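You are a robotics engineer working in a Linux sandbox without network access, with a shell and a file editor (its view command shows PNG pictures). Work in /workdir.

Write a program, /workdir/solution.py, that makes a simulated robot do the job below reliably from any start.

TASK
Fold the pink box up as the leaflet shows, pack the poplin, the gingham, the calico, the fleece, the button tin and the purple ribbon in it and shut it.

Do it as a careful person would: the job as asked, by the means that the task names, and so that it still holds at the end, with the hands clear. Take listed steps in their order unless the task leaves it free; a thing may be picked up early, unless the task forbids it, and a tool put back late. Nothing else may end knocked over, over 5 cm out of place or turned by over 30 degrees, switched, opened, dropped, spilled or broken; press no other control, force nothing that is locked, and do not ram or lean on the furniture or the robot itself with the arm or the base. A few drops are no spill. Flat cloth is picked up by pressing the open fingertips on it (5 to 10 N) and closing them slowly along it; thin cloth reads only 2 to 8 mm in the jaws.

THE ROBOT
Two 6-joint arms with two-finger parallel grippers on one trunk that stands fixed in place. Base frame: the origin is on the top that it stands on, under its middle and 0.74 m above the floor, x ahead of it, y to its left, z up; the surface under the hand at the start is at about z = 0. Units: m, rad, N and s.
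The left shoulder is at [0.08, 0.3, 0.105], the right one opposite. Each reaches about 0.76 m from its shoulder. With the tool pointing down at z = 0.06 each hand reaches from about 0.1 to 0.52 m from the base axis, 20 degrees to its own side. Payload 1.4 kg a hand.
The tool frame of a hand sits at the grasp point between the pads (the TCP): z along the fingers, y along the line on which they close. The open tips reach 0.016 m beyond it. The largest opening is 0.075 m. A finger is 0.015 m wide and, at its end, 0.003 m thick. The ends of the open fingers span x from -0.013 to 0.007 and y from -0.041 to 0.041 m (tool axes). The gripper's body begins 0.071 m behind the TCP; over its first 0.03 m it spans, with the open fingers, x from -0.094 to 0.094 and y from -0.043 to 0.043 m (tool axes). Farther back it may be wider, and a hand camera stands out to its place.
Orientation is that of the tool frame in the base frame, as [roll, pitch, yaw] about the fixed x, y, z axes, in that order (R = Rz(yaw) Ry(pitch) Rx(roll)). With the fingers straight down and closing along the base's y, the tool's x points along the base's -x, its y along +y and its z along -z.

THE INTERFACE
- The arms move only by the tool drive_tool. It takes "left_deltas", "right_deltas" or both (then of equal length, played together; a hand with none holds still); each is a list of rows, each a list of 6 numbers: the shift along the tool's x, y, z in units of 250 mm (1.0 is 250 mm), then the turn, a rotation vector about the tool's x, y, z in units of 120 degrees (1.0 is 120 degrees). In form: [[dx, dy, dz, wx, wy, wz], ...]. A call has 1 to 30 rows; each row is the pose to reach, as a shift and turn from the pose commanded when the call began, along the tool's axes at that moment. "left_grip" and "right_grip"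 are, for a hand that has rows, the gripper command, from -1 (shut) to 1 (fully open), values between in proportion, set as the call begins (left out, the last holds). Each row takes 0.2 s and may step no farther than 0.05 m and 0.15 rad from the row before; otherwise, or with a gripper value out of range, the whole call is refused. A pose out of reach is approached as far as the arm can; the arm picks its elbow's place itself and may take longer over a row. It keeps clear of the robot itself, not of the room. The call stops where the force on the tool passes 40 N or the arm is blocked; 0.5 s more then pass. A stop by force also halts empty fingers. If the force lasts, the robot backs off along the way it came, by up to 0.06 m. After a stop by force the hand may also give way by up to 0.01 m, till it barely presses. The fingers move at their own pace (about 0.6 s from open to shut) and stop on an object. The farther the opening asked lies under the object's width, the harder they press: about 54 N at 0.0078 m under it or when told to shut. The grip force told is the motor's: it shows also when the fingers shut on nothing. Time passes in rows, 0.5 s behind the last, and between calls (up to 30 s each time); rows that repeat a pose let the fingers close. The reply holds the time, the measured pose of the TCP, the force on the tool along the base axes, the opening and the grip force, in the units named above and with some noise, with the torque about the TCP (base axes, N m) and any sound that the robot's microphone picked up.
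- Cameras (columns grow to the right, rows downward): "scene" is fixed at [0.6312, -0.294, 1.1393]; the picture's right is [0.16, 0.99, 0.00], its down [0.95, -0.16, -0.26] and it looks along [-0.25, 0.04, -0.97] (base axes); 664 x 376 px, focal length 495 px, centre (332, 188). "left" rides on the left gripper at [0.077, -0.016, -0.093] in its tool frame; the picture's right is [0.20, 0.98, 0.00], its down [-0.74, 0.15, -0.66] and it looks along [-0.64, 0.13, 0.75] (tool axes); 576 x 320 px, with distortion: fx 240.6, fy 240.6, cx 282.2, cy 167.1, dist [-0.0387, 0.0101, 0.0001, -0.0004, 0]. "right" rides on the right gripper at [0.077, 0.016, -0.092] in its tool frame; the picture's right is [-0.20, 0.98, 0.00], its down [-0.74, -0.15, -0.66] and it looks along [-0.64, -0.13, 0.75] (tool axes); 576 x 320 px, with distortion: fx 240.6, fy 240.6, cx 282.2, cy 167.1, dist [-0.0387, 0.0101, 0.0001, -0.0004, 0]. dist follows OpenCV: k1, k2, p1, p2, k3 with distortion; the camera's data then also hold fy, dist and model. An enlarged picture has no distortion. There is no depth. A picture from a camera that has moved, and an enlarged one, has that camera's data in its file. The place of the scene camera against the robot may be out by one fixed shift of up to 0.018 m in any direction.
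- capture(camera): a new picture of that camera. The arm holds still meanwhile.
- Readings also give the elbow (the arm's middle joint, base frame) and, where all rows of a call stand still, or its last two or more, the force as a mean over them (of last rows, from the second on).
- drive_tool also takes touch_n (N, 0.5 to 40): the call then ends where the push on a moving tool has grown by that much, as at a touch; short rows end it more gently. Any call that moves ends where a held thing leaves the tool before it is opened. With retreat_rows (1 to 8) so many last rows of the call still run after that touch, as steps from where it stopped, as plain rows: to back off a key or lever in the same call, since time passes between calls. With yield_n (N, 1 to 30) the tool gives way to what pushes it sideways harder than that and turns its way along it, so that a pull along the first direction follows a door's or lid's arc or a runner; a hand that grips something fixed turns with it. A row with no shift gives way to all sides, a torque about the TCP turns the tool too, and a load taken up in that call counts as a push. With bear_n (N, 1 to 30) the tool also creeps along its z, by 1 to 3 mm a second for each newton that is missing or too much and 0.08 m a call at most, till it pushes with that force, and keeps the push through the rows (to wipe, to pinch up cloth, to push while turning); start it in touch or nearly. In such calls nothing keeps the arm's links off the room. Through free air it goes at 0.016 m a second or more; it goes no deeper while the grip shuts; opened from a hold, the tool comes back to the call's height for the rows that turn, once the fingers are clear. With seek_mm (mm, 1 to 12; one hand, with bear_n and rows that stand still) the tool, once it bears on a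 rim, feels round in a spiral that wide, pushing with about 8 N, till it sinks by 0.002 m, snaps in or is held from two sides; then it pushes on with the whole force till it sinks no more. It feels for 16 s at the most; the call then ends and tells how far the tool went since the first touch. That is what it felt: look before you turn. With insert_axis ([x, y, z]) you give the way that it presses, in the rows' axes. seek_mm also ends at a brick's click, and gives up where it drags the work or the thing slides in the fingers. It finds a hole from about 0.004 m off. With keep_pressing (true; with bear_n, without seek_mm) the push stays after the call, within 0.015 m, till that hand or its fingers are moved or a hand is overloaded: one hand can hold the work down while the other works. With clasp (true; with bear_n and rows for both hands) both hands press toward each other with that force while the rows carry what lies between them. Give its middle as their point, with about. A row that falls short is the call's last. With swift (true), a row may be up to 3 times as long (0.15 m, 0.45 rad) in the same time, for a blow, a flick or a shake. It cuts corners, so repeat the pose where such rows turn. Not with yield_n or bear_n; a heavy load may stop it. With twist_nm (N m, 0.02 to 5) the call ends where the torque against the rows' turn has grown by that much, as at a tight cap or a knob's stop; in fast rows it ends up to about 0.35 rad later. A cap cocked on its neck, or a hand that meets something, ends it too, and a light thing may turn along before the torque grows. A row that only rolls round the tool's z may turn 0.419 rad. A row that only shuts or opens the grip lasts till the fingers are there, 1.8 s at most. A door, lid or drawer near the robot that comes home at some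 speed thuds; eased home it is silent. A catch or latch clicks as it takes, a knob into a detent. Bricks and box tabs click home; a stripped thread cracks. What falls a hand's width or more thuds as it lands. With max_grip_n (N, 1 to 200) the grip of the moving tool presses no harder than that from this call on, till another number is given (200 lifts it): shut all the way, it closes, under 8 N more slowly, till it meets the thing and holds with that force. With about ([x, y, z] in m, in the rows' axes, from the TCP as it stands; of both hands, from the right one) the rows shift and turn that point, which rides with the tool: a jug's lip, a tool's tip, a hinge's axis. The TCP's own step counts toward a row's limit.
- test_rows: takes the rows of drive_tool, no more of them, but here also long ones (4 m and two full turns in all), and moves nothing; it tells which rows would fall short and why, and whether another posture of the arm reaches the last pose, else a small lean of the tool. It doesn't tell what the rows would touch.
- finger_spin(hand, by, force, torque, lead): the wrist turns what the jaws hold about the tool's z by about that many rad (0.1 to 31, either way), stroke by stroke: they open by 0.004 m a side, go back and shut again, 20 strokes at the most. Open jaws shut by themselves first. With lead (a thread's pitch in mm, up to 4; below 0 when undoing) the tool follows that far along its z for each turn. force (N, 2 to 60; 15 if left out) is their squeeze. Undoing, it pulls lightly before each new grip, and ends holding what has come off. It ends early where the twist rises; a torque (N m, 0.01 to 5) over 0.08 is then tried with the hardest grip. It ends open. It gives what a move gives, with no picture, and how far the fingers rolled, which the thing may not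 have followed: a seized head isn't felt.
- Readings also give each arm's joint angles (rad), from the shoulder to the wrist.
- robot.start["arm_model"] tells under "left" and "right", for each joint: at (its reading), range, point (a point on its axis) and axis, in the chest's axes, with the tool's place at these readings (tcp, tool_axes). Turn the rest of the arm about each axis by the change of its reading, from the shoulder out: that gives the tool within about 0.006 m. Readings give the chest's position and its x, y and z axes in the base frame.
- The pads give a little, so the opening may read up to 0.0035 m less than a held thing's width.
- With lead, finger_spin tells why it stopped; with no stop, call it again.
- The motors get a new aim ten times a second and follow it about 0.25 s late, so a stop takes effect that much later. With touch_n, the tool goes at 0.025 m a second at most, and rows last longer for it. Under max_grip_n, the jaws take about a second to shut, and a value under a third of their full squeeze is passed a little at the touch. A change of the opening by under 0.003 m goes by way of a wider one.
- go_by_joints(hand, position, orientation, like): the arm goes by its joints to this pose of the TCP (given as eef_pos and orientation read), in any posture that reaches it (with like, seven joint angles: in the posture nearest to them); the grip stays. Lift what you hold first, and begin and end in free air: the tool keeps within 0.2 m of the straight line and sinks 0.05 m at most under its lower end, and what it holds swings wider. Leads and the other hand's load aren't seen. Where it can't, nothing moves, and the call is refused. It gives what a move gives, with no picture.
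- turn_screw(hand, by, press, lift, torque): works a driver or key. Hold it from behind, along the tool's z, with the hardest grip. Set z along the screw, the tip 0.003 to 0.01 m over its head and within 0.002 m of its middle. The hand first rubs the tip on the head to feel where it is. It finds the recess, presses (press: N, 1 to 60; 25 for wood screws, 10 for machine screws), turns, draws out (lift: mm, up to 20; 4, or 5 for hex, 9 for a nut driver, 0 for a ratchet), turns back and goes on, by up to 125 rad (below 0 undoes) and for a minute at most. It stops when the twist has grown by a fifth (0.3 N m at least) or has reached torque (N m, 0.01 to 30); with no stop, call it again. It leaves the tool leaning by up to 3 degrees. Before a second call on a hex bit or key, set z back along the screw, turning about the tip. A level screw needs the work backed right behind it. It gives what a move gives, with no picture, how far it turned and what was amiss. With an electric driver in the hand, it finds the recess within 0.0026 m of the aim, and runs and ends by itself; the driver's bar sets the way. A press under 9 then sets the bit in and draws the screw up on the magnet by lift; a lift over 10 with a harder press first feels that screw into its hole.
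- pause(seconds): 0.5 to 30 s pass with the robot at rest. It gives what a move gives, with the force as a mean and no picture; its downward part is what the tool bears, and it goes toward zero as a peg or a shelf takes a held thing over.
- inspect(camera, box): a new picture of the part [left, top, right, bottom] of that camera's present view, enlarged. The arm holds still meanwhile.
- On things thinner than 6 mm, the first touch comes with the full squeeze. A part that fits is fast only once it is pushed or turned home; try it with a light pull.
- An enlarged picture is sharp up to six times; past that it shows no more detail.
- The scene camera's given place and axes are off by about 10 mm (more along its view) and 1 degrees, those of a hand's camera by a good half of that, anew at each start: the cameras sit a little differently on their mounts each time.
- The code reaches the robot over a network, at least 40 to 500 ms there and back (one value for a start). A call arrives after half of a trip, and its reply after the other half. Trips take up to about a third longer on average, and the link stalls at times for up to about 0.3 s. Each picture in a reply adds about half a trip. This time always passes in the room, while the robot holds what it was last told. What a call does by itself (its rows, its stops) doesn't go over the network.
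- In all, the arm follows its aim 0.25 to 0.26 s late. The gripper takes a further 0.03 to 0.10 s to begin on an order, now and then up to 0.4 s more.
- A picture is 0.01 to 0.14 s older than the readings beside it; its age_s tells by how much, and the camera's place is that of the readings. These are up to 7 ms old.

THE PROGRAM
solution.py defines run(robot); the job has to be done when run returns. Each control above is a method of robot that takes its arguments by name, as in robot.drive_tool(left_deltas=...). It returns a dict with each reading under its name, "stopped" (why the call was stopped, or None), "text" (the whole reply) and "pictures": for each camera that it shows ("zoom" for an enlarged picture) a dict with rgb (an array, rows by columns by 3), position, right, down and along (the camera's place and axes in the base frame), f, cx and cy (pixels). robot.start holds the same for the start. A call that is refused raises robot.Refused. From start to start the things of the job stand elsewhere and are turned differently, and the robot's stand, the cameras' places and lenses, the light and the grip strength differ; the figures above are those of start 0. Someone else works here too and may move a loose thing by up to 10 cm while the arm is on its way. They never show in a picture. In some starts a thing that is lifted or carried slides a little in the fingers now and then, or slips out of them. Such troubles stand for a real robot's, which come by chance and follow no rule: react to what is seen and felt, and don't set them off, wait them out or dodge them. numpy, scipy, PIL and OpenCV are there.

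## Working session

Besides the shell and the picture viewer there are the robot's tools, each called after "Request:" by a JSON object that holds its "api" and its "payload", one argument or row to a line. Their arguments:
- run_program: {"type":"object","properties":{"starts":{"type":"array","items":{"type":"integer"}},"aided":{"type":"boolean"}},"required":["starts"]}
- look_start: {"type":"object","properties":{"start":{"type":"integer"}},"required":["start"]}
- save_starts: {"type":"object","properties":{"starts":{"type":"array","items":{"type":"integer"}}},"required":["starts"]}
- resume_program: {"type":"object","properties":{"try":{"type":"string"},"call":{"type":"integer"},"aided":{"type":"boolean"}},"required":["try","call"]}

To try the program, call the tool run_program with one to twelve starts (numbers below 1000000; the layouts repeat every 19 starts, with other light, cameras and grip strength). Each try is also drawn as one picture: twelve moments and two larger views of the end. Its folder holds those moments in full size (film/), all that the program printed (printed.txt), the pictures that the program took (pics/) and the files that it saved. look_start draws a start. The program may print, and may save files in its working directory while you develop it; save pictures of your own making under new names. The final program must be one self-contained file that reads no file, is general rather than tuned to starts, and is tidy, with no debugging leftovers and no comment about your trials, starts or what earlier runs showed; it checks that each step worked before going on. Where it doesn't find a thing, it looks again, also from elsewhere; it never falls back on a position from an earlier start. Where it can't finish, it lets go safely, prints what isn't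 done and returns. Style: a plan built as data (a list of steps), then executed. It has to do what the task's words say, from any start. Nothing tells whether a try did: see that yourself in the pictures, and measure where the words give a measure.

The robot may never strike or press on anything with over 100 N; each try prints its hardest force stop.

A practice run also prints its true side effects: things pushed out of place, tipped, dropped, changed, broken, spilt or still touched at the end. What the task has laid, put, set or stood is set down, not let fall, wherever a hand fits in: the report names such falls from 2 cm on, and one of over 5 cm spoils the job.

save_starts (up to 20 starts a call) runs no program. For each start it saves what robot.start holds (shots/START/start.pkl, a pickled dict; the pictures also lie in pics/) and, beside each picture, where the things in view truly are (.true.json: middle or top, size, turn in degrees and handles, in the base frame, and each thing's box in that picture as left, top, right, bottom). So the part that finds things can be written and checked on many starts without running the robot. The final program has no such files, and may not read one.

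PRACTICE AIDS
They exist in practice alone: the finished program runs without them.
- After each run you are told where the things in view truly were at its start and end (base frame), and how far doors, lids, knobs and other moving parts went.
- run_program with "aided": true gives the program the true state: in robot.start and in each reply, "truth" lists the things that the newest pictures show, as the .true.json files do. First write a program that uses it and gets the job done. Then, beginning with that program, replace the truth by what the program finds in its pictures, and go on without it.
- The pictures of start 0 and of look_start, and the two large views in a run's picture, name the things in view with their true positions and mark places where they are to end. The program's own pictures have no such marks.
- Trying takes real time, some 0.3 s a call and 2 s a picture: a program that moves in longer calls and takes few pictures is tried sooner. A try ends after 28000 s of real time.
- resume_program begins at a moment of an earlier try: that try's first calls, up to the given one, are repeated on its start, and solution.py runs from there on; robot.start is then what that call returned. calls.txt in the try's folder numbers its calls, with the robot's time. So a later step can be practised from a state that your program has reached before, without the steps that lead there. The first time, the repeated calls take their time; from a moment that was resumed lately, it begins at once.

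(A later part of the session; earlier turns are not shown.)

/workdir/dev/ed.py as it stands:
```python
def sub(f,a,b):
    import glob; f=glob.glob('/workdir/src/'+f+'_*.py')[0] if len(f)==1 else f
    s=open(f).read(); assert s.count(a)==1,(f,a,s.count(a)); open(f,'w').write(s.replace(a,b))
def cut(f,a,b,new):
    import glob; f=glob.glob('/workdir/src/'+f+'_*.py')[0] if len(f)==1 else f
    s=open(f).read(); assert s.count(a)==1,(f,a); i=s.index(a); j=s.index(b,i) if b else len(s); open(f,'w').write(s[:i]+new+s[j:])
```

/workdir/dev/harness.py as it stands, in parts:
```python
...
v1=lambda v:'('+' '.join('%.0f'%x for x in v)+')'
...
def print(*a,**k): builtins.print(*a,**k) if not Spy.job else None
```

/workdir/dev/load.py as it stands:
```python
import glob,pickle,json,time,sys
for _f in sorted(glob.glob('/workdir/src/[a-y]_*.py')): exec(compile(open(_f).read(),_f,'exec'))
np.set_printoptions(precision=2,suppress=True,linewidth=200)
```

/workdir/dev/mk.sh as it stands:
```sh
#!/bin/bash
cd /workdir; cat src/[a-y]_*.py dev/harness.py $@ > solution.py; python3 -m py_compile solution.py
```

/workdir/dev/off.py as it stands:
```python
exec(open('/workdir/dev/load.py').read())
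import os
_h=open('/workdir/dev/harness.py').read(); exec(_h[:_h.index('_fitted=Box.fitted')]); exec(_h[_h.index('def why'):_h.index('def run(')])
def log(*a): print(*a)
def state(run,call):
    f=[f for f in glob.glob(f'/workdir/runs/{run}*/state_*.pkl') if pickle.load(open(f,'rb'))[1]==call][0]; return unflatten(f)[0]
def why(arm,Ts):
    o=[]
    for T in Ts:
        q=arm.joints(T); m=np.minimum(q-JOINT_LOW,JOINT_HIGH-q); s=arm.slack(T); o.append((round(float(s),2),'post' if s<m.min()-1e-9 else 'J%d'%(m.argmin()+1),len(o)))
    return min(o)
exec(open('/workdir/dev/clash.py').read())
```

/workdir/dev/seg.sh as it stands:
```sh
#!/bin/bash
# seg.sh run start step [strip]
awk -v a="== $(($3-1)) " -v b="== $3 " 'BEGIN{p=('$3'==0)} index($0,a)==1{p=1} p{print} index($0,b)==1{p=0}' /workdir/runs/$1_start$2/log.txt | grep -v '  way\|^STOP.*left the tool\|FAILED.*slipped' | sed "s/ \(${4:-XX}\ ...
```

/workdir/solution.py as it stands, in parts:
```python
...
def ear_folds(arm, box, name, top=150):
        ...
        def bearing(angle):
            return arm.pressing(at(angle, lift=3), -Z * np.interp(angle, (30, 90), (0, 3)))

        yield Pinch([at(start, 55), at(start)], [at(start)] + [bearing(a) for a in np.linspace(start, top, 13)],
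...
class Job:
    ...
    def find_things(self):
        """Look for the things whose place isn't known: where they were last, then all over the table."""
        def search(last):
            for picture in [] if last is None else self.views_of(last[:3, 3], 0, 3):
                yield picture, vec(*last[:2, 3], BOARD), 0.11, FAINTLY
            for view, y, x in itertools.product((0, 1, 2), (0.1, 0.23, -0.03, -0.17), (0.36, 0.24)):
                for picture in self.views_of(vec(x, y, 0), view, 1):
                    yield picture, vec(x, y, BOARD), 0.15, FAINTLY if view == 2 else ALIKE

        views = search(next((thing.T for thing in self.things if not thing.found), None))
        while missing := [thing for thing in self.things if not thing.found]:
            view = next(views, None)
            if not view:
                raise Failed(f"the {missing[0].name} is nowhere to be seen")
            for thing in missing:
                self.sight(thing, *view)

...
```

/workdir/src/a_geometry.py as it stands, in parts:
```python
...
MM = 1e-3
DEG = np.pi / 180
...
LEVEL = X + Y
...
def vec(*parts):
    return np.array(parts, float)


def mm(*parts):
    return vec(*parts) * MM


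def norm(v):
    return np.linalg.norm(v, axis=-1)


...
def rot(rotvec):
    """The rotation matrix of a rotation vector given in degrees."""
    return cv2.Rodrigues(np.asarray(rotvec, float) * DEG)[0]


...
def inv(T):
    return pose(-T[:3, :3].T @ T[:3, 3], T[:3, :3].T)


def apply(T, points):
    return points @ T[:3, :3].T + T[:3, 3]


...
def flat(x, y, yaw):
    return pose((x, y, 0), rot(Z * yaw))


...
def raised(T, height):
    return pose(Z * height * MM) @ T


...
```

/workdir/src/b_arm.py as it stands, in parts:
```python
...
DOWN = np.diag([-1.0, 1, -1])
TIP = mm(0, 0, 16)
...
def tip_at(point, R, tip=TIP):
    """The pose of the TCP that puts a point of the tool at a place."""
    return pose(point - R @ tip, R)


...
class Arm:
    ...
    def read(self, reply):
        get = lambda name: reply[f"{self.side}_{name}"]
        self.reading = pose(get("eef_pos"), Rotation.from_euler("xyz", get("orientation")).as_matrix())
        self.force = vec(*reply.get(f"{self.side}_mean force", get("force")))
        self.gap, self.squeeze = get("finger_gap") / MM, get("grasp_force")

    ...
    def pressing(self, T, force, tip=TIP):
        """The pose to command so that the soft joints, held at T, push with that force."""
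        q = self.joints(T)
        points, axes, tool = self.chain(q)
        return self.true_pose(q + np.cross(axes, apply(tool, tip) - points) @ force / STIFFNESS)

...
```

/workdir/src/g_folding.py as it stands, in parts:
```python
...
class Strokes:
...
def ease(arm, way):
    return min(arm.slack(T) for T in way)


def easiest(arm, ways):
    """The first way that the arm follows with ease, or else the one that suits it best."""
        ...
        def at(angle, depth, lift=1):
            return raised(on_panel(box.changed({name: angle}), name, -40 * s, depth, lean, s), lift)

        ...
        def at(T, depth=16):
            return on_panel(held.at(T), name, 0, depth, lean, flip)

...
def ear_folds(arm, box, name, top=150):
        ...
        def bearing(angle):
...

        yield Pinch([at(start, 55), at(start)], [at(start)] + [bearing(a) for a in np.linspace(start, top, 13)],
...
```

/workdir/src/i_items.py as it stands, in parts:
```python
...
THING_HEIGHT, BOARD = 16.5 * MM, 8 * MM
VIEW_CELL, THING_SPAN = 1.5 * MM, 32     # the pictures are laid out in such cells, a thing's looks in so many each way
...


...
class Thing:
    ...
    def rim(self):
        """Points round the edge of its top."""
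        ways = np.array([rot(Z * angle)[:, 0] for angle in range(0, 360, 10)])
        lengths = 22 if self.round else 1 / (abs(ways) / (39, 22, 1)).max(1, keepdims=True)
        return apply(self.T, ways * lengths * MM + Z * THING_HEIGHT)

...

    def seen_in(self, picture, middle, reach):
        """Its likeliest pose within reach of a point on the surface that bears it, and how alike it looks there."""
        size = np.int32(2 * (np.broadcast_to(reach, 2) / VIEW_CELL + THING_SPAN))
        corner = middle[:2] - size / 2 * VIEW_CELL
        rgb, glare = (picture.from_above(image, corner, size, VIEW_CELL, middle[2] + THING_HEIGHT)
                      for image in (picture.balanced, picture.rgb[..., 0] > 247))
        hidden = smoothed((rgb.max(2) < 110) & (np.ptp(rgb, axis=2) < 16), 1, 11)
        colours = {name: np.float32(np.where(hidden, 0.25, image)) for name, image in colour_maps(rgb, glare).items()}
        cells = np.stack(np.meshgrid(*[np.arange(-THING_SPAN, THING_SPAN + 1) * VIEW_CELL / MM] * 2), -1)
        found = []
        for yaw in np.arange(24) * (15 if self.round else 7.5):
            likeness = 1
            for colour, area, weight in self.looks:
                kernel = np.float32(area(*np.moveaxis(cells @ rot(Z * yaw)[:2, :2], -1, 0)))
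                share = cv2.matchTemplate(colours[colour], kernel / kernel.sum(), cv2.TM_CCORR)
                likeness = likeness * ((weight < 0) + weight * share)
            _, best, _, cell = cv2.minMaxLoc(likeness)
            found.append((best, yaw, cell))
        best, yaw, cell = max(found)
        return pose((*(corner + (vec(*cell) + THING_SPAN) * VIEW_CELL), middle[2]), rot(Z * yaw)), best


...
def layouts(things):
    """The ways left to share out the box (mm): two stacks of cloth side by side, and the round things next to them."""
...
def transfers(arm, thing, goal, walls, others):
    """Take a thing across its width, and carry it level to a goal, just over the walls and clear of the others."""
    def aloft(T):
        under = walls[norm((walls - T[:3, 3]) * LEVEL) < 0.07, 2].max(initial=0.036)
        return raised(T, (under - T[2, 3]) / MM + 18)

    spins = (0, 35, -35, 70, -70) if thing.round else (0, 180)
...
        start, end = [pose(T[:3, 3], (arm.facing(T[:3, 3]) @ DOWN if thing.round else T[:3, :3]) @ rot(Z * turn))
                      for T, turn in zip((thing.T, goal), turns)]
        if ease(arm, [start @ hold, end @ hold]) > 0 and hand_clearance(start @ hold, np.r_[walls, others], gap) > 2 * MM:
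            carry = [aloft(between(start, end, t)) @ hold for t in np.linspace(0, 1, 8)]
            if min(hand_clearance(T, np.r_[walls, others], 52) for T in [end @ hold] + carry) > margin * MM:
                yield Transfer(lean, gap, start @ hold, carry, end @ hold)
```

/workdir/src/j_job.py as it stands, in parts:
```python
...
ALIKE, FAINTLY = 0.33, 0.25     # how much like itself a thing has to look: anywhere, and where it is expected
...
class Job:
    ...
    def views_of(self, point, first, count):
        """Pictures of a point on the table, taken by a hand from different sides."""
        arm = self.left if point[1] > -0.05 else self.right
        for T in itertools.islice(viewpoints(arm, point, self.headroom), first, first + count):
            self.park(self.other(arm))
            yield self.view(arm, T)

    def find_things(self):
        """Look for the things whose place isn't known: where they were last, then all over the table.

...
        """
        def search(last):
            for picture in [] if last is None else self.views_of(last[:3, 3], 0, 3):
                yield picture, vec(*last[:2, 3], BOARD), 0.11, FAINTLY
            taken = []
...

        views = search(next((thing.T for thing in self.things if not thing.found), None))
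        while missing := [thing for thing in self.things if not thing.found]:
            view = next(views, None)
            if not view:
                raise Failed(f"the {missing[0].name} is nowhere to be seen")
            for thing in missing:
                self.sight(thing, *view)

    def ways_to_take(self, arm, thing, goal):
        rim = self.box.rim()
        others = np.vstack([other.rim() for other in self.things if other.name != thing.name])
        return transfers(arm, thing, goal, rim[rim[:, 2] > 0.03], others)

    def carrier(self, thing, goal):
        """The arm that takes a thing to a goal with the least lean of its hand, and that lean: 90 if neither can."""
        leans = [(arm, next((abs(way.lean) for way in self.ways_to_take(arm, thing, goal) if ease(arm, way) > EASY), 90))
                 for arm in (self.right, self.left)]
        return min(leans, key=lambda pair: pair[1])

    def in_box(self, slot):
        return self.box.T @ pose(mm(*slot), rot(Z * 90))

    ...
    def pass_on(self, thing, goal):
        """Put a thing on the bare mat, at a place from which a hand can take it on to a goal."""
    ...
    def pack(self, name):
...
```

View /tmp/a.png

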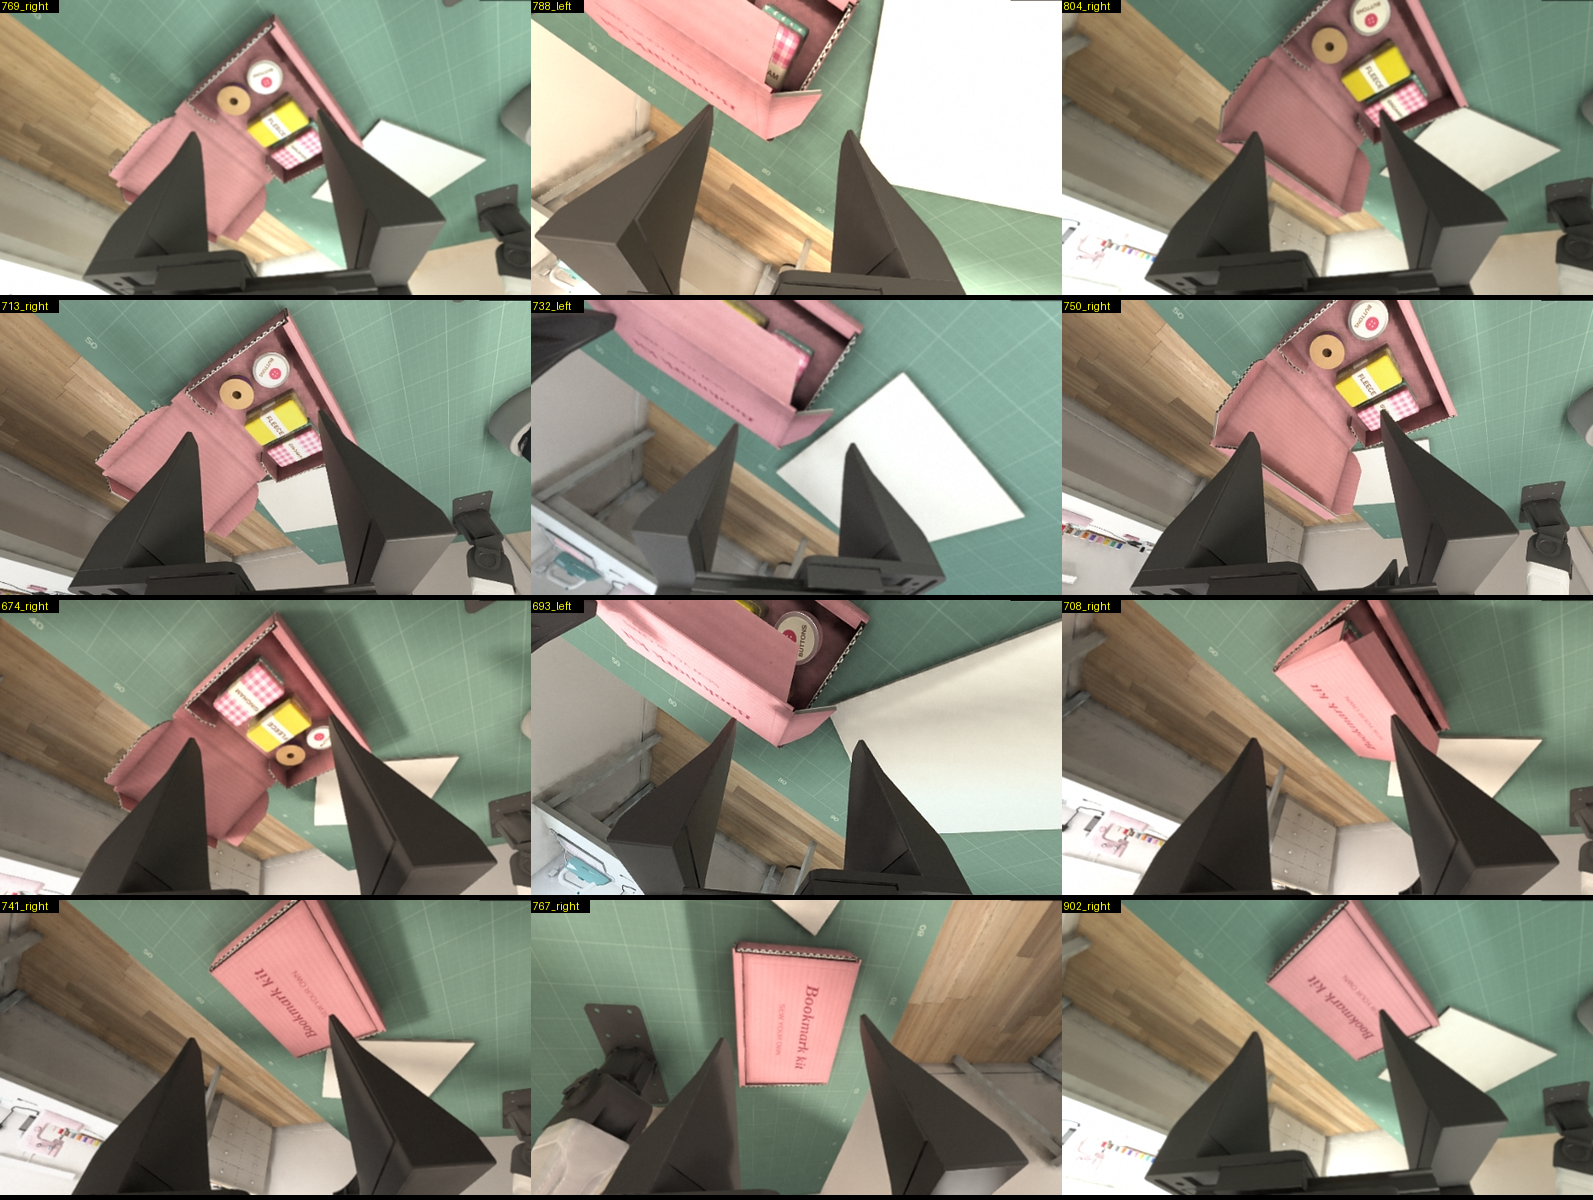

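```bash
cd /workdir && grep -n 'glare' src/i_items.py | wc -l && cat > /tmp/e.py <<'E'
exec(open('dev/ed.py').read())
sub('i','''    spins = (0, 35, -35, 70, -70) if thing.round else (0, 180)
    for lean, margin, gap, *turns in itertools.product((0, 10, -10, 20, -20, 30, -30, 40, -40), (4, 1), (62, 52), spins, spins):
        hold = tip_at(Z * (4 + 6 * abs(np.sin(lean * DEG))) * MM, rot(-Y * lean) @ DOWN)
''','''    spins = (0, 35, -35, 70, -70) if thing.round else (0, 180)
    grips = MIDDLE_GRIPS + (END_GRIPS if thing.crowded_by(np.r_[walls, others]) and not thing.round else [])
    for (along, lean), margin, gap, *turns in itertools.product(grips, (4, 1), (62, 52), spins, spins):
        hold = tip_at(mm(along, 0, 4 + 6 * abs(np.sin(lean * DEG))), rot(-Y * lean) @ DOWN)
''')
sub('i','''VIEW_CELL, THING_SPAN = 1.5 * MM, 32     # the pictures are laid out in such cells, a thing's looks in so many each way
''','''VIEW_CELL, THING_SPAN = 1.5 * MM, 32     # the pictures are laid out in such cells, a thing's looks in so many each way
# How far from its middle a thing is gripped (mm), and the hand's lean.
MIDDLE_GRIPS = [(0, lean) for lean in (0, 10, -10, 20, -20, 30, -30, 40, -40)]
END_GRIPS = list(itertools.product((15, -15, 26, -26), (0, 10, -10, 20, -20)))
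''')
sub('i','''    def seen_in(self''','''    def crowded_by(self, points):
        return norm((self.rim()[:, None] - points) * LEVEL).min() < 0.025

    def seen_in(self''')
sub('j','''        """Look for the things whose place isn't known: where they were last, then all over the table."""
''','''        """Look for the things whose place isn't known: where they were last, then all over the table.

        If none of the views is clear, a dim likeness will do: the hand looks closely before it takes anything.
        """
''')
sub('j','''            for view, y, x in itertools.product((0, 1, 2), (0.1, 0.23, -0.03, -0.17), (0.36, 0.24)):
                for picture in self.views_of(vec(x, y, 0), view, 1):
                    yield picture, vec(x, y, BOARD), 0.15, FAINTLY if view == 2 else ALIKE
''','''            taken = []
            for side, y, x in itertools.product((0, 1, 2), (0.1, 0.23, -0.03, -0.17), (0.36, 0.24)):
                for picture in self.views_of(vec(x, y, 0), side, 1):
                    taken.append((picture, vec(x, y, BOARD), 0.15))
                    yield *taken[-1], ALIKE
            for share, view in itertools.product((1, 0.8, 0.6), taken):
                yield *view, share * FAINTLY
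''')
sub('g','''            return arm.pressing(at(angle, lift=3), -Z * np.interp(angle, (30, 90), (0, 3)))
''','''            lift, force = np.interp(angle, (95, 125), (3, 0.5)), np.interp(angle, (30, 90, 130), (0, 3, 4))
            return arm.pressing(at(angle, lift=lift), -Z * force)
''')
E
python3 /tmp/e.py; python3 --version; cat > dev/t34.py <<'E'
exec(open('/workdir/dev/off.py').read())
job=state('103_start47',651); job.box=job.box.at(flat(.308,-.199,-85)); th=job.things[2]
for t,p in zip(job.things,((.319,-.257,7),(.321,-.255,6),(.352,.062,139),(.267,.109,136),(.396,.087,134),(.326,.159,134))):
    t.T=raised(flat(*p),t.T[2,3]*1e3)
for slot in {s[2] for s in layouts(job.things)}:
    t0=time.time(); arm,l=job.carrier(th,job.in_box(slot)); w=easiest(arm,job.ways_to_take(arm,th,job.in_box(slot))); print(slot,arm.side,l,w.gap,v1(apply(inv(th.T)@w.grasp,TIP)*1e3),time.time()-t0)
E
python3 dev/t34.py; for k in 5 6 11; do dev/seg.sh 103 132 $k 'LS\|RS\|FW\|WT\|IW' | grep pinch | sed -n 3,4p| cut -c1-150; done
```

```text
5
Python 3.13.15
   . 222 pinch r tip (42 108 22) lag (2 -0 -0) F (1 -2 0) gap 2.1/57.0 T[396 -364 138.0 1] RFE-14 RBE-14
   . 223 pinch r tip (103 -1 21) lag (1 -1 3) F (0 -0 3) gap 2.1/57.3 T[396 -364 138.0 0] RFE-14 RBE-14
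   . 270 pinch r tip (-78 -31 19) lag (7 6 10) F (2 -0 3) gap 2.1/57.6 T[364 -419 -168.0 1] LFE140 RFE89 LBE-17
   . 272 pinch r tip (-68 -63 19) lag (-2 2 0) F (-1 0 1) gap 2.1/56.6 T[369 -411 -170.0 0] LFE89 RFE89 LBE-17
   . 392 pinch r tip (48 -124 23) lag (3 -0 0) F (1 -0 -1) gap 2.1/57.4 T[389 -336 150.0 2] RFE90 RBE-14
   . 393 pinch r tip (103 -0 19) lag (1 -0 1) F (-0 0 -0) gap 2.1/56.5 T[391 -336 150.0 3] RFE90 RBE-14Traceback (most recent call last):
  File "/workdir/dev/t34.py", line 6, in <module>
    t0=time.time(); arm,l=job.carrier(th,job.in_box(slot)); w=easiest(arm,job.ways_to_take(arm,th,job.in_box(slot))); print(slot,arm.side,l,w.gap,v1(apply(inv(th.T)@w.grasp,TIP)*1e3),time.time()-t0)
                                                              ~~~~~~~^^^^^^^^^^^^^^^^^^^^^^^^^^^^^^^^^^^^^^^^^^^^^^^
  File "/workdir/src/g_folding.py", line 50, in easiest
    raise Failed(f"the work is out of the {arm.side} arm's reach")
Failed: the work is out of the right arm's reach
```

```bash
cd /workdir && cat > dev/t34.py <<'E'
exec(open('/workdir/dev/off.py').read())
job=state('103_start47',651); job.box=job.box.at(flat(.308,-.199,-85)); th=job.things[2]
for t,p in zip(job.things,((.319,-.257,7),(.321,-.255,6),(.352,.062,139),(.267,.109,136),(.396,.087,134),(.326,.159,134))):
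    t.T=raised(flat(*p),t.T[2,3]*1e3)
def show(arm,thing,goal):
    w=easiest(arm,job.ways_to_take(arm,thing,goal)); print('  ',arm.side,v1(goal[:3,3]*1e3),w.lean,w.gap,v1(apply(inv(th.T)@w.grasp,TIP)*1e3),'%.2f'%ease(arm,w))
job.transfer=show
for slot in {s[2] for s in layouts(job.things)}:
    t0=time.time(); G=job.in_box(slot); arm,l=job.carrier(th,G); print(slot,arm.side,l,time.time()-t0)
    try: show(arm,th,G) if l<90 else job.pass_on(th,G)
    except Failed as f: print(f)
    print(time.time()-t0)
job.find_things=lambda:0
t0=time.time()
try: job.pack('calico')
except Failed as f: print(f)
print(time.time()-t0)
E
python3 dev/t34.py
```

```text
(0, 5, 3) right 90 0.43929052352905273
   left (360 -20 0) 10 52 (15 0 5) 0.37
1.0076863765716553
   left (360 -20 0) 10 52 (15 0 5) 0.37
the work is out of the right arm's reach
4.08599066734314
```

```bash
cd /workdir && cat dev/x.py && dev/mk.sh dev/x.py && python3 -c "import solution" && diff <(cat old/src12/[a-y]_*.py) <(cat src/[a-y]_*.py) | grep -c '^[<>]'
```

```text
46
```

Request:
{"api": "run_program", "payload": {
  "starts": [201,203,207,208,209,206,47,139,132,145,148],
  "aided": true
}}

```text
start 201: the program ran to its end; ended at 1516 s after 771 calls; force stops 0; side effects: none; picture: runs/105_start201/film.png
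truly, at the start (base frame, m): pink box middle [0.315, -0.271, 0.002], turned 99.0 degrees; poplin middle [0.289, -0.027, 0.016], turned 138.0 degrees; gingham middle [0.211, 0.054, 0.016], turned 133.0 degrees; calico middle [0.345, 0.028, 0.016], turned 132.0 degrees; fleece middle [0.267, 0.109, 0.016], turned 137.0 degrees; button tin middle [0.396, 0.087, 0.017], turned 135.0 degrees; purple ribbon middle [0.326, 0.158, 0.017], turned 135.0 degrees; pink box front wall middle [0.405, -0.257, 0.002], turned to -0.0 degrees (shut 90.0, open 0.0); pink box wall top middle [0.427, -0.253, 0.002], turned to -0.0 degrees (shut 90.0, open 0.0); pink box inner wall middle [0.449, -0.25, 0.002], turned to 0.0 degrees (shut 90.0, open 0.0); pink box left front ear middle [0.425, -0.376, 0.002], turned to 0.0 degrees (shut 90.0, open 0.0); pink box left side middle [0.333, -0.39, 0.002], turned to 0.0 degrees (shut 90.0, open 0.0); pink box right front ear middle [0.387, -0.137, 0.002], turned to 0.0 degrees (shut 90.0, open 0.0); pink box back wall middle [0.224, -0.285, 0.002], turned to -0.0 degrees (shut 90.0, open 0.0); pink box right side middle [0.296, -0.151, 0.002], turned to 0.0 degrees (shut 90.0, open 0.0); pink box left back ear middle [0.244, -0.404, 0.002], turned to 0.0 degrees (shut 90.0, open 0.0)
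truly, at the end (base frame, m): pink box middle [0.283, -0.202, 0.002], turned -82.0 degrees; pink box inside top [0.284, -0.202, 0.003], turned -82.0 degrees; calico middle [0.29, -0.204, 0.011], turned 7.0 degrees; fleece middle [0.289, -0.203, 0.027], turned -169.0 degrees; button tin middle [0.25, -0.151, 0.012], turned 90.0 degrees; purple ribbon middle [0.308, -0.14, 0.012], turned 143.0 degrees; pink box wall top middle [0.215, -0.211, 0.041], turned to 88.8 degrees (shut 90.0, open 0.0); pink box right lid wing middle [0.298, -0.298, 0.024], turned to 87.0 degrees (shut 90.0, open 0.0); pink box right side middle [0.296, -0.303, 0.021], turned to 89.1 degrees (shut 90.0, open 0.0); pink box lid middle [0.287, -0.201, 0.039], turned to 90.8 degrees (shut 90.0, open 0.0); pink box lid flap middle [0.222, -0.21, 0.022], turned to 89.6 degrees (shut 90.0, open 0.0); pink box inner wall middle [0.219, -0.21, 0.022], turned to 90.1 degrees (shut 90.0, open 0.0); pink box front wall middle [0.211, -0.211, 0.021], turned to 89.2 degrees (shut 90.0, open 0.0); pink box back wall middle [0.353, -0.192, 0.021], turned to 90.6 degrees (shut 90.0, open 0.0); pink box left front ear middle [0.205, -0.134, 0.021], turned to 89.5 degrees (shut 90.0, open 0.0); pink box left lid wing middle [0.272, -0.105, 0.024], turned to 87.0 degrees (shut 90.0, open 0.0)
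truly, parts that move: pink box front wall turns from 90 (shut) to 0 (open) degrees: -0 at the start, -0.2 to 90.8 on the way, 89.2 at the end; pink box wall top turns from 90 (shut) to 0 (open) degrees: -0 at the start, -0 to 98.5 on the way, 88.8 at the end; pink box inner wall turns from 90 (shut) to 0 (open) degrees: 0 at the start, 0 to 107.9 on the way, 90.1 at the end; pink box left front ear turns from 90 (shut) to 0 (open) degrees: 0 at the start, -29.3 to 150.1 on the way, 89.5 at the end; pink box left side turns from 90 (shut) to 0 (open) degrees: 0 at the start, 0 to 148.4 on the way, 89 at the end; pink box right front ear turns from 90 (shut) to 0 (open) degrees: 0 at the start, -28.9 to 145.1 on the way, 89.5 at the end; pink box back wall turns from 90 (shut) to 0 (open) degrees: -0 at the start, -1.7 to 90.7 on the way, 90.6 at the end; pink box right side turns from 90 (shut) to 0 (open) degrees: 0 at the start, 0 to 148.3 on the way, 89.1 at the end

start 203: the program ran to its end; ended at 1794 s after 906 calls; force stops 0; side effects: none; picture: runs/105_start203/film.png
truly, at the start (base frame, m): pink box middle [0.338, -0.276, 0.002], turned -158.0 degrees; poplin middle [0.132, 0.081, 0.016], turned 36.0 degrees; pink box inside top [0.338, -0.277, 0.003], turned -158.0 degrees; gingham middle [0.227, 0.141, 0.016], turned 31.0 degrees; calico middle [0.175, 0.015, 0.016], turned 30.0 degrees; fleece middle [0.269, 0.076, 0.016], turned 35.0 degrees; button tin middle [0.223, -0.047, 0.017], turned 33.0 degrees; purple ribbon middle [0.306, 0.008, 0.017], turned 33.0 degrees; pink box back wall middle [0.373, -0.36, 0.002], turned to -0.0 degrees (shut 90.0, open 0.0); pink box left side middle [0.45, -0.23, 0.002], turned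 to 0.0 degrees (shut 90.0, open 0.0); pink box left back ear middle [0.484, -0.313, 0.002], turned to 0.0 degrees (shut 90.0, open 0.0); pink box front wall middle [0.303, -0.192, 0.002], turned to -0.0 degrees (shut 90.0, open 0.0); pink box lid middle [0.406, -0.44, 0.002], turned to -0.0 degrees (shut 90.0, open 0.0); pink box left lid wing middle [0.51, -0.399, 0.002], turned to 0.0 degrees (shut 90.0, open 0.0); pink box left front ear middle [0.414, -0.144, 0.002], turned to 0.0 degrees (shut 90.0, open 0.0); pink box wall top middle [0.294, -0.17, 0.002], turned to -0.0 degrees (shut 90.0, open 0.0)
truly, at the end (base frame, m): pink box middle [0.297, -0.199, 0.002], turned -84.0 degrees; poplin middle [0.296, -0.138, 0.011], turned -174.0 degrees; pink box inside top [0.298, -0.198, 0.003], turned -84.0 degrees; gingham middle [0.293, -0.139, 0.027], turned 7.0 degrees; pink box right lid wing middle [0.308, -0.296, 0.032], turned to 86.7 degrees (shut 90.0, open 0.0); pink box right side middle [0.308, -0.3, 0.021], turned to 88.8 degrees (shut 90.0, open 0.0); pink box lid middle [0.301, -0.198, 0.046], turned to 85.0 degrees (shut 90.0, open 0.0); pink box back wall middle [0.368, -0.191, 0.021], turned to 90.5 degrees (shut 90.0, open 0.0); pink box wall top middle [0.228, -0.206, 0.041], turned to 88.5 degrees (shut 90.0, open 0.0); pink box lid flap middle [0.235, -0.205, 0.036], turned to 93.9 degrees (shut 90.0, open 0.0); pink box inner wall middle [0.232, -0.206, 0.022], turned to 90.4 degrees (shut 90.0, open 0.0); pink box front wall middle [0.225, -0.206, 0.021], turned to 89.2 degrees (shut 90.0, open 0.0); pink box left lid wing middle [0.287, -0.101, 0.032], turned to 86.7 degrees (shut 90.0, open 0.0); pink box left front ear middle [0.22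, -0.129, 0.021], turned to 89.5 degrees (shut 90.0, open 0.0); pink box left side middle [0.286, -0.097, 0.021], turned to 88.8 degrees (shut 90.0, open 0.0); goods board middle [0.222, 0.046, 0.004], turned 33.0 degrees
truly, parts that move: pink box back wall turns from 90 (shut) to 0 (open) degrees: -0 at the start, -2.3 to 90.7 on the way, 90.5 at the end; pink box left side turns from 90 (shut) to 0 (open) degrees: 0 at the start, 0 to 148.4 on the way, 88.8 at the end; pink box left back ear turns from 90 (shut) to 0 (open) degrees: 0 at the start, -30.4 to 146.3 on the way, 87.1 at the end; pink box front wall turns from 90 (shut) to 0 (open) degrees: -0 at the start, -0.3 to 90.6 on the way, 89.2 at the end; pink box lid turns from 90 (shut) to 0 (open) degrees: -0 at the start, -0.8 to 85 on the way, 85 at the end; pink box left lid wing turns from 90 (shut) to 0 (open) degrees: 0 at the start, 0 to 96.7 on the way, 86.7 at the end; pink box left front ear turns from 90 (shut) to 0 (open) degrees: 0 at the start, -29.6 to 148.4 on the way, 89.5 at the end; pink box wall top turns from 90 (shut) to 0 (open) degrees: -0 at the start, -0 to 98.4 on the way, 88.5 at the end

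start 207: the program ran to its end; ended at 1847 s after 893 calls; force stops 0; side effects: none; picture: runs/105_start207/film.png
truly, at the start (base frame, m): pink box middle [0.283, -0.278, 0.002], turned 77.0 degrees; poplin middle [0.399, 0.056, 0.016], turned -117.0 degrees; gingham middle [0.341, -0.04, 0.016], turned -122.0 degrees; calico middle [0.331, 0.095, 0.016], turned -123.0 degrees; fleece middle [0.274, -0.001, 0.016], turned -118.0 degrees; button tin middle [0.261, 0.129, 0.017], turned -120.0 degrees; purple ribbon middle [0.21, 0.043, 0.017], turned -120.0 degrees; pink box wall top middle [0.394, -0.304, 0.002], turned to -0.0 degrees (shut 90.0, open 0.0); pink box inner wall middle [0.416, -0.309, 0.002], turned to 0.0 degrees (shut 90.0, open 0.0); pink box front wall middle [0.372, -0.298, 0.002], turned to -0.0 degrees (shut 90.0, open 0.0); pink box right front ear middle [0.4, -0.181, 0.002], turned to 0.0 degrees (shut 90.0, open 0.0); pink box left front ear middle [0.346, -0.416, 0.002], turned to 0.0 degrees (shut 90.0, open 0.0); pink box right side middle [0.31, -0.16, 0.002], turned to 0.0 degrees (shut 90.0, open 0.0); pink box left side middle [0.256, -0.396, 0.002], turned to 0.0 degrees (shut 90.0, open 0.0); pink box back wall middle [0.194, -0.257, 0.002], turned to -0.0 degrees (shut 90.0, open 0.0); pink box right back ear middle [0.222, -0.14, 0.002], turned to 0.0 degrees (shut 90.0, open 0.0)
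truly, at the end (base frame, m): pink box middle [0.3, -0.212, 0.002], turned -88.0 degrees; poplin middle [0.303, -0.152, 0.011], turned -176.0 degrees; pink box inside top [0.302, -0.212, 0.003], turned -88.0 degrees; gingham middle [0.307, -0.154, 0.027], turned -179.0 degrees; calico middle [0.311, -0.211, 0.011], turned -178.0 degrees; pink box right lid wing middle [0.307, -0.309, 0.024], turned to 87.0 degrees (shut 90.0, open 0.0); pink box right side middle [0.305, -0.313, 0.021], turned to 89.0 degrees (shut 90.0, open 0.0); pink box wall top middle [0.232, -0.215, 0.041], turned to 88.3 degrees (shut 90.0, open 0.0); pink box lid middle [0.305, -0.212, 0.039], turned to 90.8 degrees (shut 90.0, open 0.0); pink box lid flap middle [0.239, -0.214, 0.022], turned to 89.6 degrees (shut 90.0, open 0.0); pink box inner wall middle [0.236, -0.214, 0.022], turned to 90.6 degrees (shut 90.0, open 0.0); pink box front wall middle [0.228, -0.215, 0.021], turned to 89.2 degrees (shut 90.0, open 0.0); pink box back wall middle [0.372, -0.209, 0.021], turned to 90.6 degrees (shut 90.0, open 0.0); pink box left front ear middle [0.229, -0.137, 0.021], turned to 89.5 degrees (shut 90.0, open 0.0); pink box left lid wing middle [0.299, -0.114, 0.024], turned to 87.0 degrees (shut 90.0, open 0.0); pink box left side middle [0.296, -0.11, 0.021], turned to 89.0 degrees (shut 90.0, open 0.0)
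truly, parts that move: pink box wall top turns from 90 (shut) to 0 (open) degrees: -0 at the start, -0 to 98.3 on the way, 88.3 at the end; pink box inner wall turns from 90 (shut) to 0 (open) degrees: 0 at the start, 0 to 107.8 on the way, 90.6 at the end; pink box front wall turns from 90 (shut) to 0 (open) degrees: -0 at the start, -0.3 to 90 on the way, 89.2 at the end; pink box right front ear turns from 90 (shut) to 0 (open) degrees: 0 at the start, -27.8 to 147.5 on the way, 89.5 at the end; pink box left front ear turns from 90 (shut) to 0 (open) degrees: 0 at the start, -32.4 to 149.9 on the way, 89.5 at the end; pink box right side turns from 90 (shut) to 0 (open) degrees: 0 at the start, 0 to 147.9 on the way, 89 at the end; pink box left side turns from 90 (shut) to 0 (open) degrees: 0 at the start, 0 to 149 on the way, 89 at the end; pink box back wall turns from 90 (shut) to 0 (open) degrees: -0 at the start, -2.2 to 90.7 on the way, 90.6 at the end

start 208: the program ran to its end; ended at 1456 s after 766 calls; force stops 0; side effects: none; picture: runs/105_start208/film.png
truly, at the start (base frame, m): pink box middle [0.28, -0.251, 0.002], turned 114.0 degrees; poplin middle [0.216, 0.015, 0.016], turned 98.0 degrees; pink box inside top [0.278, -0.252, 0.003], turned 114.0 degrees; gingham middle [0.208, 0.127, 0.016], turned 93.0 degrees; calico middle [0.294, 0.022, 0.016], turned 92.0 degrees; fleece middle [0.285, 0.134, 0.016], turned 97.0 degrees; button tin middle [0.371, 0.034, 0.017], turned 95.0 degrees; purple ribbon middle [0.363, 0.134, 0.017], turned 95.0 degrees; pink box left front ear middle [0.413, -0.325, 0.002], turned to 0.0 degrees (shut 90.0, open 0.0); pink box front wall middle [0.363, -0.214, 0.002], turned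 to -0.0 degrees (shut 90.0, open 0.0); pink box wall top middle [0.384, -0.205, 0.002], turned to -0.0 degrees (shut 90.0, open 0.0); pink box left side middle [0.328, -0.362, 0.002], turned to 0.0 degrees (shut 90.0, open 0.0); pink box inner wall middle [0.405, -0.196, 0.002], turned to 0.0 degrees (shut 90.0, open 0.0); pink box left back ear middle [0.245, -0.398, 0.002], turned to 0.0 degrees (shut 90.0, open 0.0); pink box back wall middle [0.196, -0.288, 0.002], turned to -0.0 degrees (shut 90.0, open 0.0); pink box right front ear middle [0.316, -0.103, 0.002], turned to 0.0 degrees (shut 90.0, open 0.0)
truly, at the end (base frame, m): pink box middle [0.289, -0.189, 0.002], turned -85.0 degrees; pink box inside top [0.29, -0.189, 0.003], turned -85.0 degrees; calico middle [0.298, -0.191, 0.011], turned 7.0 degrees; fleece middle [0.297, -0.191, 0.027], turned 6.0 degrees; button tin middle [0.253, -0.135, 0.012], turned 87.0 degrees; purple ribbon middle [0.316, -0.132, 0.012], turned 66.0 degrees; pink box right lid wing middle [0.299, -0.287, 0.025], turned to 87.0 degrees (shut 90.0, open 0.0); pink box right side middle [0.297, -0.291, 0.021], turned to 89.0 degrees (shut 90.0, open 0.0); pink box wall top middle [0.22, -0.195, 0.041], turned to 86.8 degrees (shut 90.0, open 0.0); pink box lid middle [0.293, -0.189, 0.039], turned to 90.6 degrees (shut 90.0, open 0.0); pink box lid flap middle [0.227, -0.194, 0.022], turned to 89.8 degrees (shut 90.0, open 0.0); pink box inner wall middle [0.224, -0.195, 0.022], turned to 92.2 degrees (shut 90.0, open 0.0); pink box front wall middle [0.217, -0.195, 0.021], turned to 89.2 degrees (shut 90.0, open 0.0); pink box back wall middle [0.36, -0.183, 0.021], turned to 90.6 degrees (shut 90.0, open 0.0); pink box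 left front ear middle [0.214, -0.118, 0.021], turned to 89.5 degrees (shut 90.0, open 0.0); pink box left lid wing middle [0.283, -0.092, 0.025], turned to 86.9 degrees (shut 90.0, open 0.0)
truly, parts that move: pink box left front ear turns from 90 (shut) to 0 (open) degrees: 0 at the start, -34.3 to 145.4 on the way, 89.5 at the end; pink box front wall turns from 90 (shut) to 0 (open) degrees: -0 at the start, -0.5 to 90.9 on the way, 89.2 at the end; pink box wall top turns from 90 (shut) to 0 (open) degrees: -0 at the start, -0.1 to 98.5 on the way, 86.8 at the end; pink box left side turns from 90 (shut) to 0 (open) degrees: 0 at the start, 0 to 149.5 on the way, 89 at the end; pink box inner wall turns from 90 (shut) to 0 (open) degrees: 0 at the start, 0 to 109.6 on the way, 92.2 at the end; pink box left back ear turns from 90 (shut) to 0 (open) degrees: 0 at the start, -35 to 131.7 on the way, 81.6 at the end; pink box back wall turns from 90 (shut) to 0 (open) degrees: -0 at the start, -1.3 to 90.7 on the way, 90.6 at the end; pink box right front ear turns from 90 (shut) to 0 (open) degrees: 0 at the start, -30.1 to 149.3 on the way, 89.5 at the end

start 209: the program ran to its end; ended at 1529 s after 797 calls; force stops 0; side effects: none; picture: runs/105_start209/film.png
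truly, at the start (base frame, m): pink box middle [0.357, -0.29, 0.002], turned -179.0 degrees; poplin middle [0.311, 0.153, 0.016], turned -5.0 degrees; pink box inside top [0.357, -0.292, 0.003], turned -179.0 degrees; gingham middle [0.421, 0.137, 0.016], turned -10.0 degrees; calico middle [0.3, 0.076, 0.016], turned -11.0 degrees; fleece middle [0.411, 0.06, 0.016], turned -6.0 degrees; button tin middle [0.296, -0.003, 0.017], turned -8.0 degrees; purple ribbon middle [0.395, -0.016, 0.017], turned -8.0 degrees; pink box left side middle [0.479, -0.289, 0.002], turned to 0.0 degrees (shut 90.0, open 0.0); pink box back wall middle [0.358, -0.382, 0.002], turned to -0.0 degrees (shut 90.0, open 0.0); pink box front wall middle [0.356, -0.199, 0.002], turned to -0.0 degrees (shut 90.0, open 0.0); pink box left back ear middle [0.479, -0.379, 0.002], turned to 0.0 degrees (shut 90.0, open 0.0); pink box left front ear middle [0.477, -0.197, 0.002], turned to 0.0 degrees (shut 90.0, open 0.0); pink box wall top middle [0.356, -0.176, 0.002], turned to -0.0 degrees (shut 90.0, open 0.0); pink box inner wall middle [0.356, -0.154, 0.002], turned to 0.0 degrees (shut 90.0, open 0.0); pink box right side middle [0.236, -0.292, 0.002], turned to 0.0 degrees (shut 90.0, open 0.0)
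truly, at the end (base frame, m): pink box middle [0.3, -0.175, 0.002], turned -91.0 degrees; poplin middle [0.308, -0.118, 0.011], turned 2.0 degrees; pink box inside top [0.302, -0.175, 0.003], turned -91.0 degrees; gingham middle [0.311, -0.12, 0.027], turned -2.0 degrees; calico middle [0.306, -0.176, 0.011], turned 176.0 degrees; fleece middle [0.306, -0.174, 0.027], turned 0.0 degrees; pink box right lid wing middle [0.3, -0.273, 0.024], turned to 87.0 degrees (shut 90.0, open 0.0); pink box right side middle [0.297, -0.277, 0.021], turned to 89.1 degrees (shut 90.0, open 0.0); pink box wall top middle [0.231, -0.174, 0.041], turned to 88.2 degrees (shut 90.0, open 0.0); pink box lid middle [0.305, -0.176, 0.039], turned to 90.9 degrees (shut 90.0, open 0.0); pink box lid flap middle [0.239, -0.174, 0.022], turned to 89.5 degrees (shut 90.0, open 0.0); pink box inner wall middle [0.235, -0.174, 0.022], turned to 90.7 degrees (shut 90.0, open 0.0); pink box front wall middle [0.228, -0.174, 0.021], turned to 89.2 degrees (shut 90.0, open 0.0); pink box back wall middle [0.371, -0.177, 0.021], turned to 90.6 degrees (shut 90.0, open 0.0); pink box left front ear middle [0.234, -0.096, 0.021], turned to 89.5 degrees (shut 90.0, open 0.0); pink box left lid wing middle [0.305, -0.078, 0.024], turned to 87.0 degrees (shut 90.0, open 0.0)
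truly, parts that move: pink box left side turns from 90 (shut) to 0 (open) degrees: 0 at the start, 0 to 148.4 on the way, 89.1 at the end; pink box back wall turns from 90 (shut) to 0 (open) degrees: -0 at the start, -1.1 to 90.7 on the way, 90.6 at the end; pink box front wall turns from 90 (shut) to 0 (open) degrees: -0 at the start, -0.1 to 90.7 on the way, 89.2 at the end; pink box left back ear turns from 90 (shut) to 0 (open) degrees: 0 at the start, -30.3 to 147.8 on the way, 89.7 at the end; pink box left front ear turns from 90 (shut) to 0 (open) degrees: 0 at the start, -29.6 to 149.6 on the way, 89.5 at the end; pink box wall top turns from 90 (shut) to 0 (open) degrees: -0 at the start, -0.1 to 98.5 on the way, 88.2 at the end; pink box inner wall turns from 90 (shut) to 0 (open) degrees: 0 at the start, 0 to 108.4 on the way, 90.7 at the end; pink box right side turns from 90 (shut) to 0 (open) degrees: 0 at the start, 0 to 148 on the way, 89.1 at the end

start 206: the program ran to its end; ended at 1448 s after 756 calls; force stops 0; side effects: none; picture: runs/105_start206/film.png
truly, at the start (base frame, m): pink box middle [0.267, -0.214, 0.002], turned 83.0 degrees; poplin middle [0.356, 0.011, 0.016], turned 158.0 degrees; pink box inside top [0.265, -0.214, 0.003], turned 83.0 degrees; gingham middle [0.255, 0.059, 0.016], turned 153.0 degrees; calico middle [0.389, 0.081, 0.016], turned 152.0 degrees; fleece middle [0.288, 0.13, 0.016], turned 157.0 degrees; button tin middle [0.416, 0.155, 0.017], turned 155.0 degrees; purple ribbon middle [0.326, 0.197, 0.017], turned 155.0 degrees; pink box inner wall middle [0.402, -0.231, 0.002], turned to 0.0 degrees (shut 90.0, open 0.0); pink box wall top middle [0.38, -0.228, 0.002],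 turned to -0.0 degrees (shut 90.0, open 0.0); pink box left front ear middle [0.344, -0.345, 0.002], turned to 0.0 degrees (shut 90.0, open 0.0); pink box front wall middle [0.357, -0.225, 0.002], turned to -0.0 degrees (shut 90.0, open 0.0); pink box left side middle [0.252, -0.334, 0.002], turned to 0.0 degrees (shut 90.0, open 0.0); goods board middle [0.338, 0.105, 0.004], turned 155.0 degrees; pink box right front ear middle [0.374, -0.105, 0.002], turned to 0.0 degrees (shut 90.0, open 0.0); pink box right side middle [0.282, -0.093, 0.002], turned to 0.0 degrees (shut 90.0, open 0.0)
truly, at the end (base frame, m): pink box middle [0.307, -0.184, 0.002], turned -90.0 degrees; pink box inside top [0.309, -0.184, 0.003], turned -90.0 degrees; calico middle [0.315, -0.125, 0.011], turned -178.0 degrees; fleece middle [0.313, -0.125, 0.027], turned 179.0 degrees; pink box right lid wing middle [0.31, -0.282, 0.024], turned to 87.0 degrees (shut 90.0, open 0.0); pink box right side middle [0.307, -0.286, 0.021], turned to 89.1 degrees (shut 90.0, open 0.0); pink box wall top middle [0.238, -0.185, 0.041], turned to 89.6 degrees (shut 90.0, open 0.0); pink box lid middle [0.311, -0.184, 0.038], turned to 91.1 degrees (shut 90.0, open 0.0); pink box lid flap middle [0.245, -0.185, 0.021], turned to 89.3 degrees (shut 90.0, open 0.0); pink box inner wall middle [0.242, -0.185, 0.022], turned to 89.3 degrees (shut 90.0, open 0.0); pink box front wall middle [0.235, -0.185, 0.021], turned to 89.2 degrees (shut 90.0, open 0.0); pink box back wall middle [0.378, -0.184, 0.021], turned to 90.6 degrees (shut 90.0, open 0.0); pink box left front ear middle [0.238, -0.107, 0.021], turned to 89.5 degrees (shut 90.0, open 0.0); pink box left lid wing middle [0.309, -0.087, 0.024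], turned to 87.0 degrees (shut 90.0, open 0.0); pink box left side middle [0.306, -0.082, 0.021], turned to 89.1 degrees (shut 90.0, open 0.0); goods board middle [0.338, 0.105, 0.004], turned 155.0 degrees
truly, parts that move: pink box inner wall turns from 90 (shut) to 0 (open) degrees: 0 at the start, 0 to 108 on the way, 89.3 at the end; pink box wall top turns from 90 (shut) to 0 (open) degrees: -0 at the start, -0 to 98.6 on the way, 89.6 at the end; pink box left front ear turns from 90 (shut) to 0 (open) degrees: 0 at the start, -29.2 to 150.5 on the way, 89.5 at the end; pink box front wall turns from 90 (shut) to 0 (open) degrees: -0 at the start, -0.4 to 89.9 on the way, 89.2 at the end; pink box left side turns from 90 (shut) to 0 (open) degrees: 0 at the start, 0 to 148.3 on the way, 89.1 at the end; pink box right front ear turns from 90 (shut) to 0 (open) degrees: 0 at the start, -32.6 to 148 on the way, 89.5 at the end; pink box right side turns from 90 (shut) to 0 (open) degrees: 0 at the start, 0 to 149.1 on the way, 89.1 at the end; pink box left back ear turns from 90 (shut) to 0 (open) degrees: 0 at the start, -29.9 to 141.1 on the way, 83.4 at the end

start 47: the program ran to its end; ended at 1823 s after 818 calls; force stops 0; side effects: none; picture: runs/105_start47/film.png
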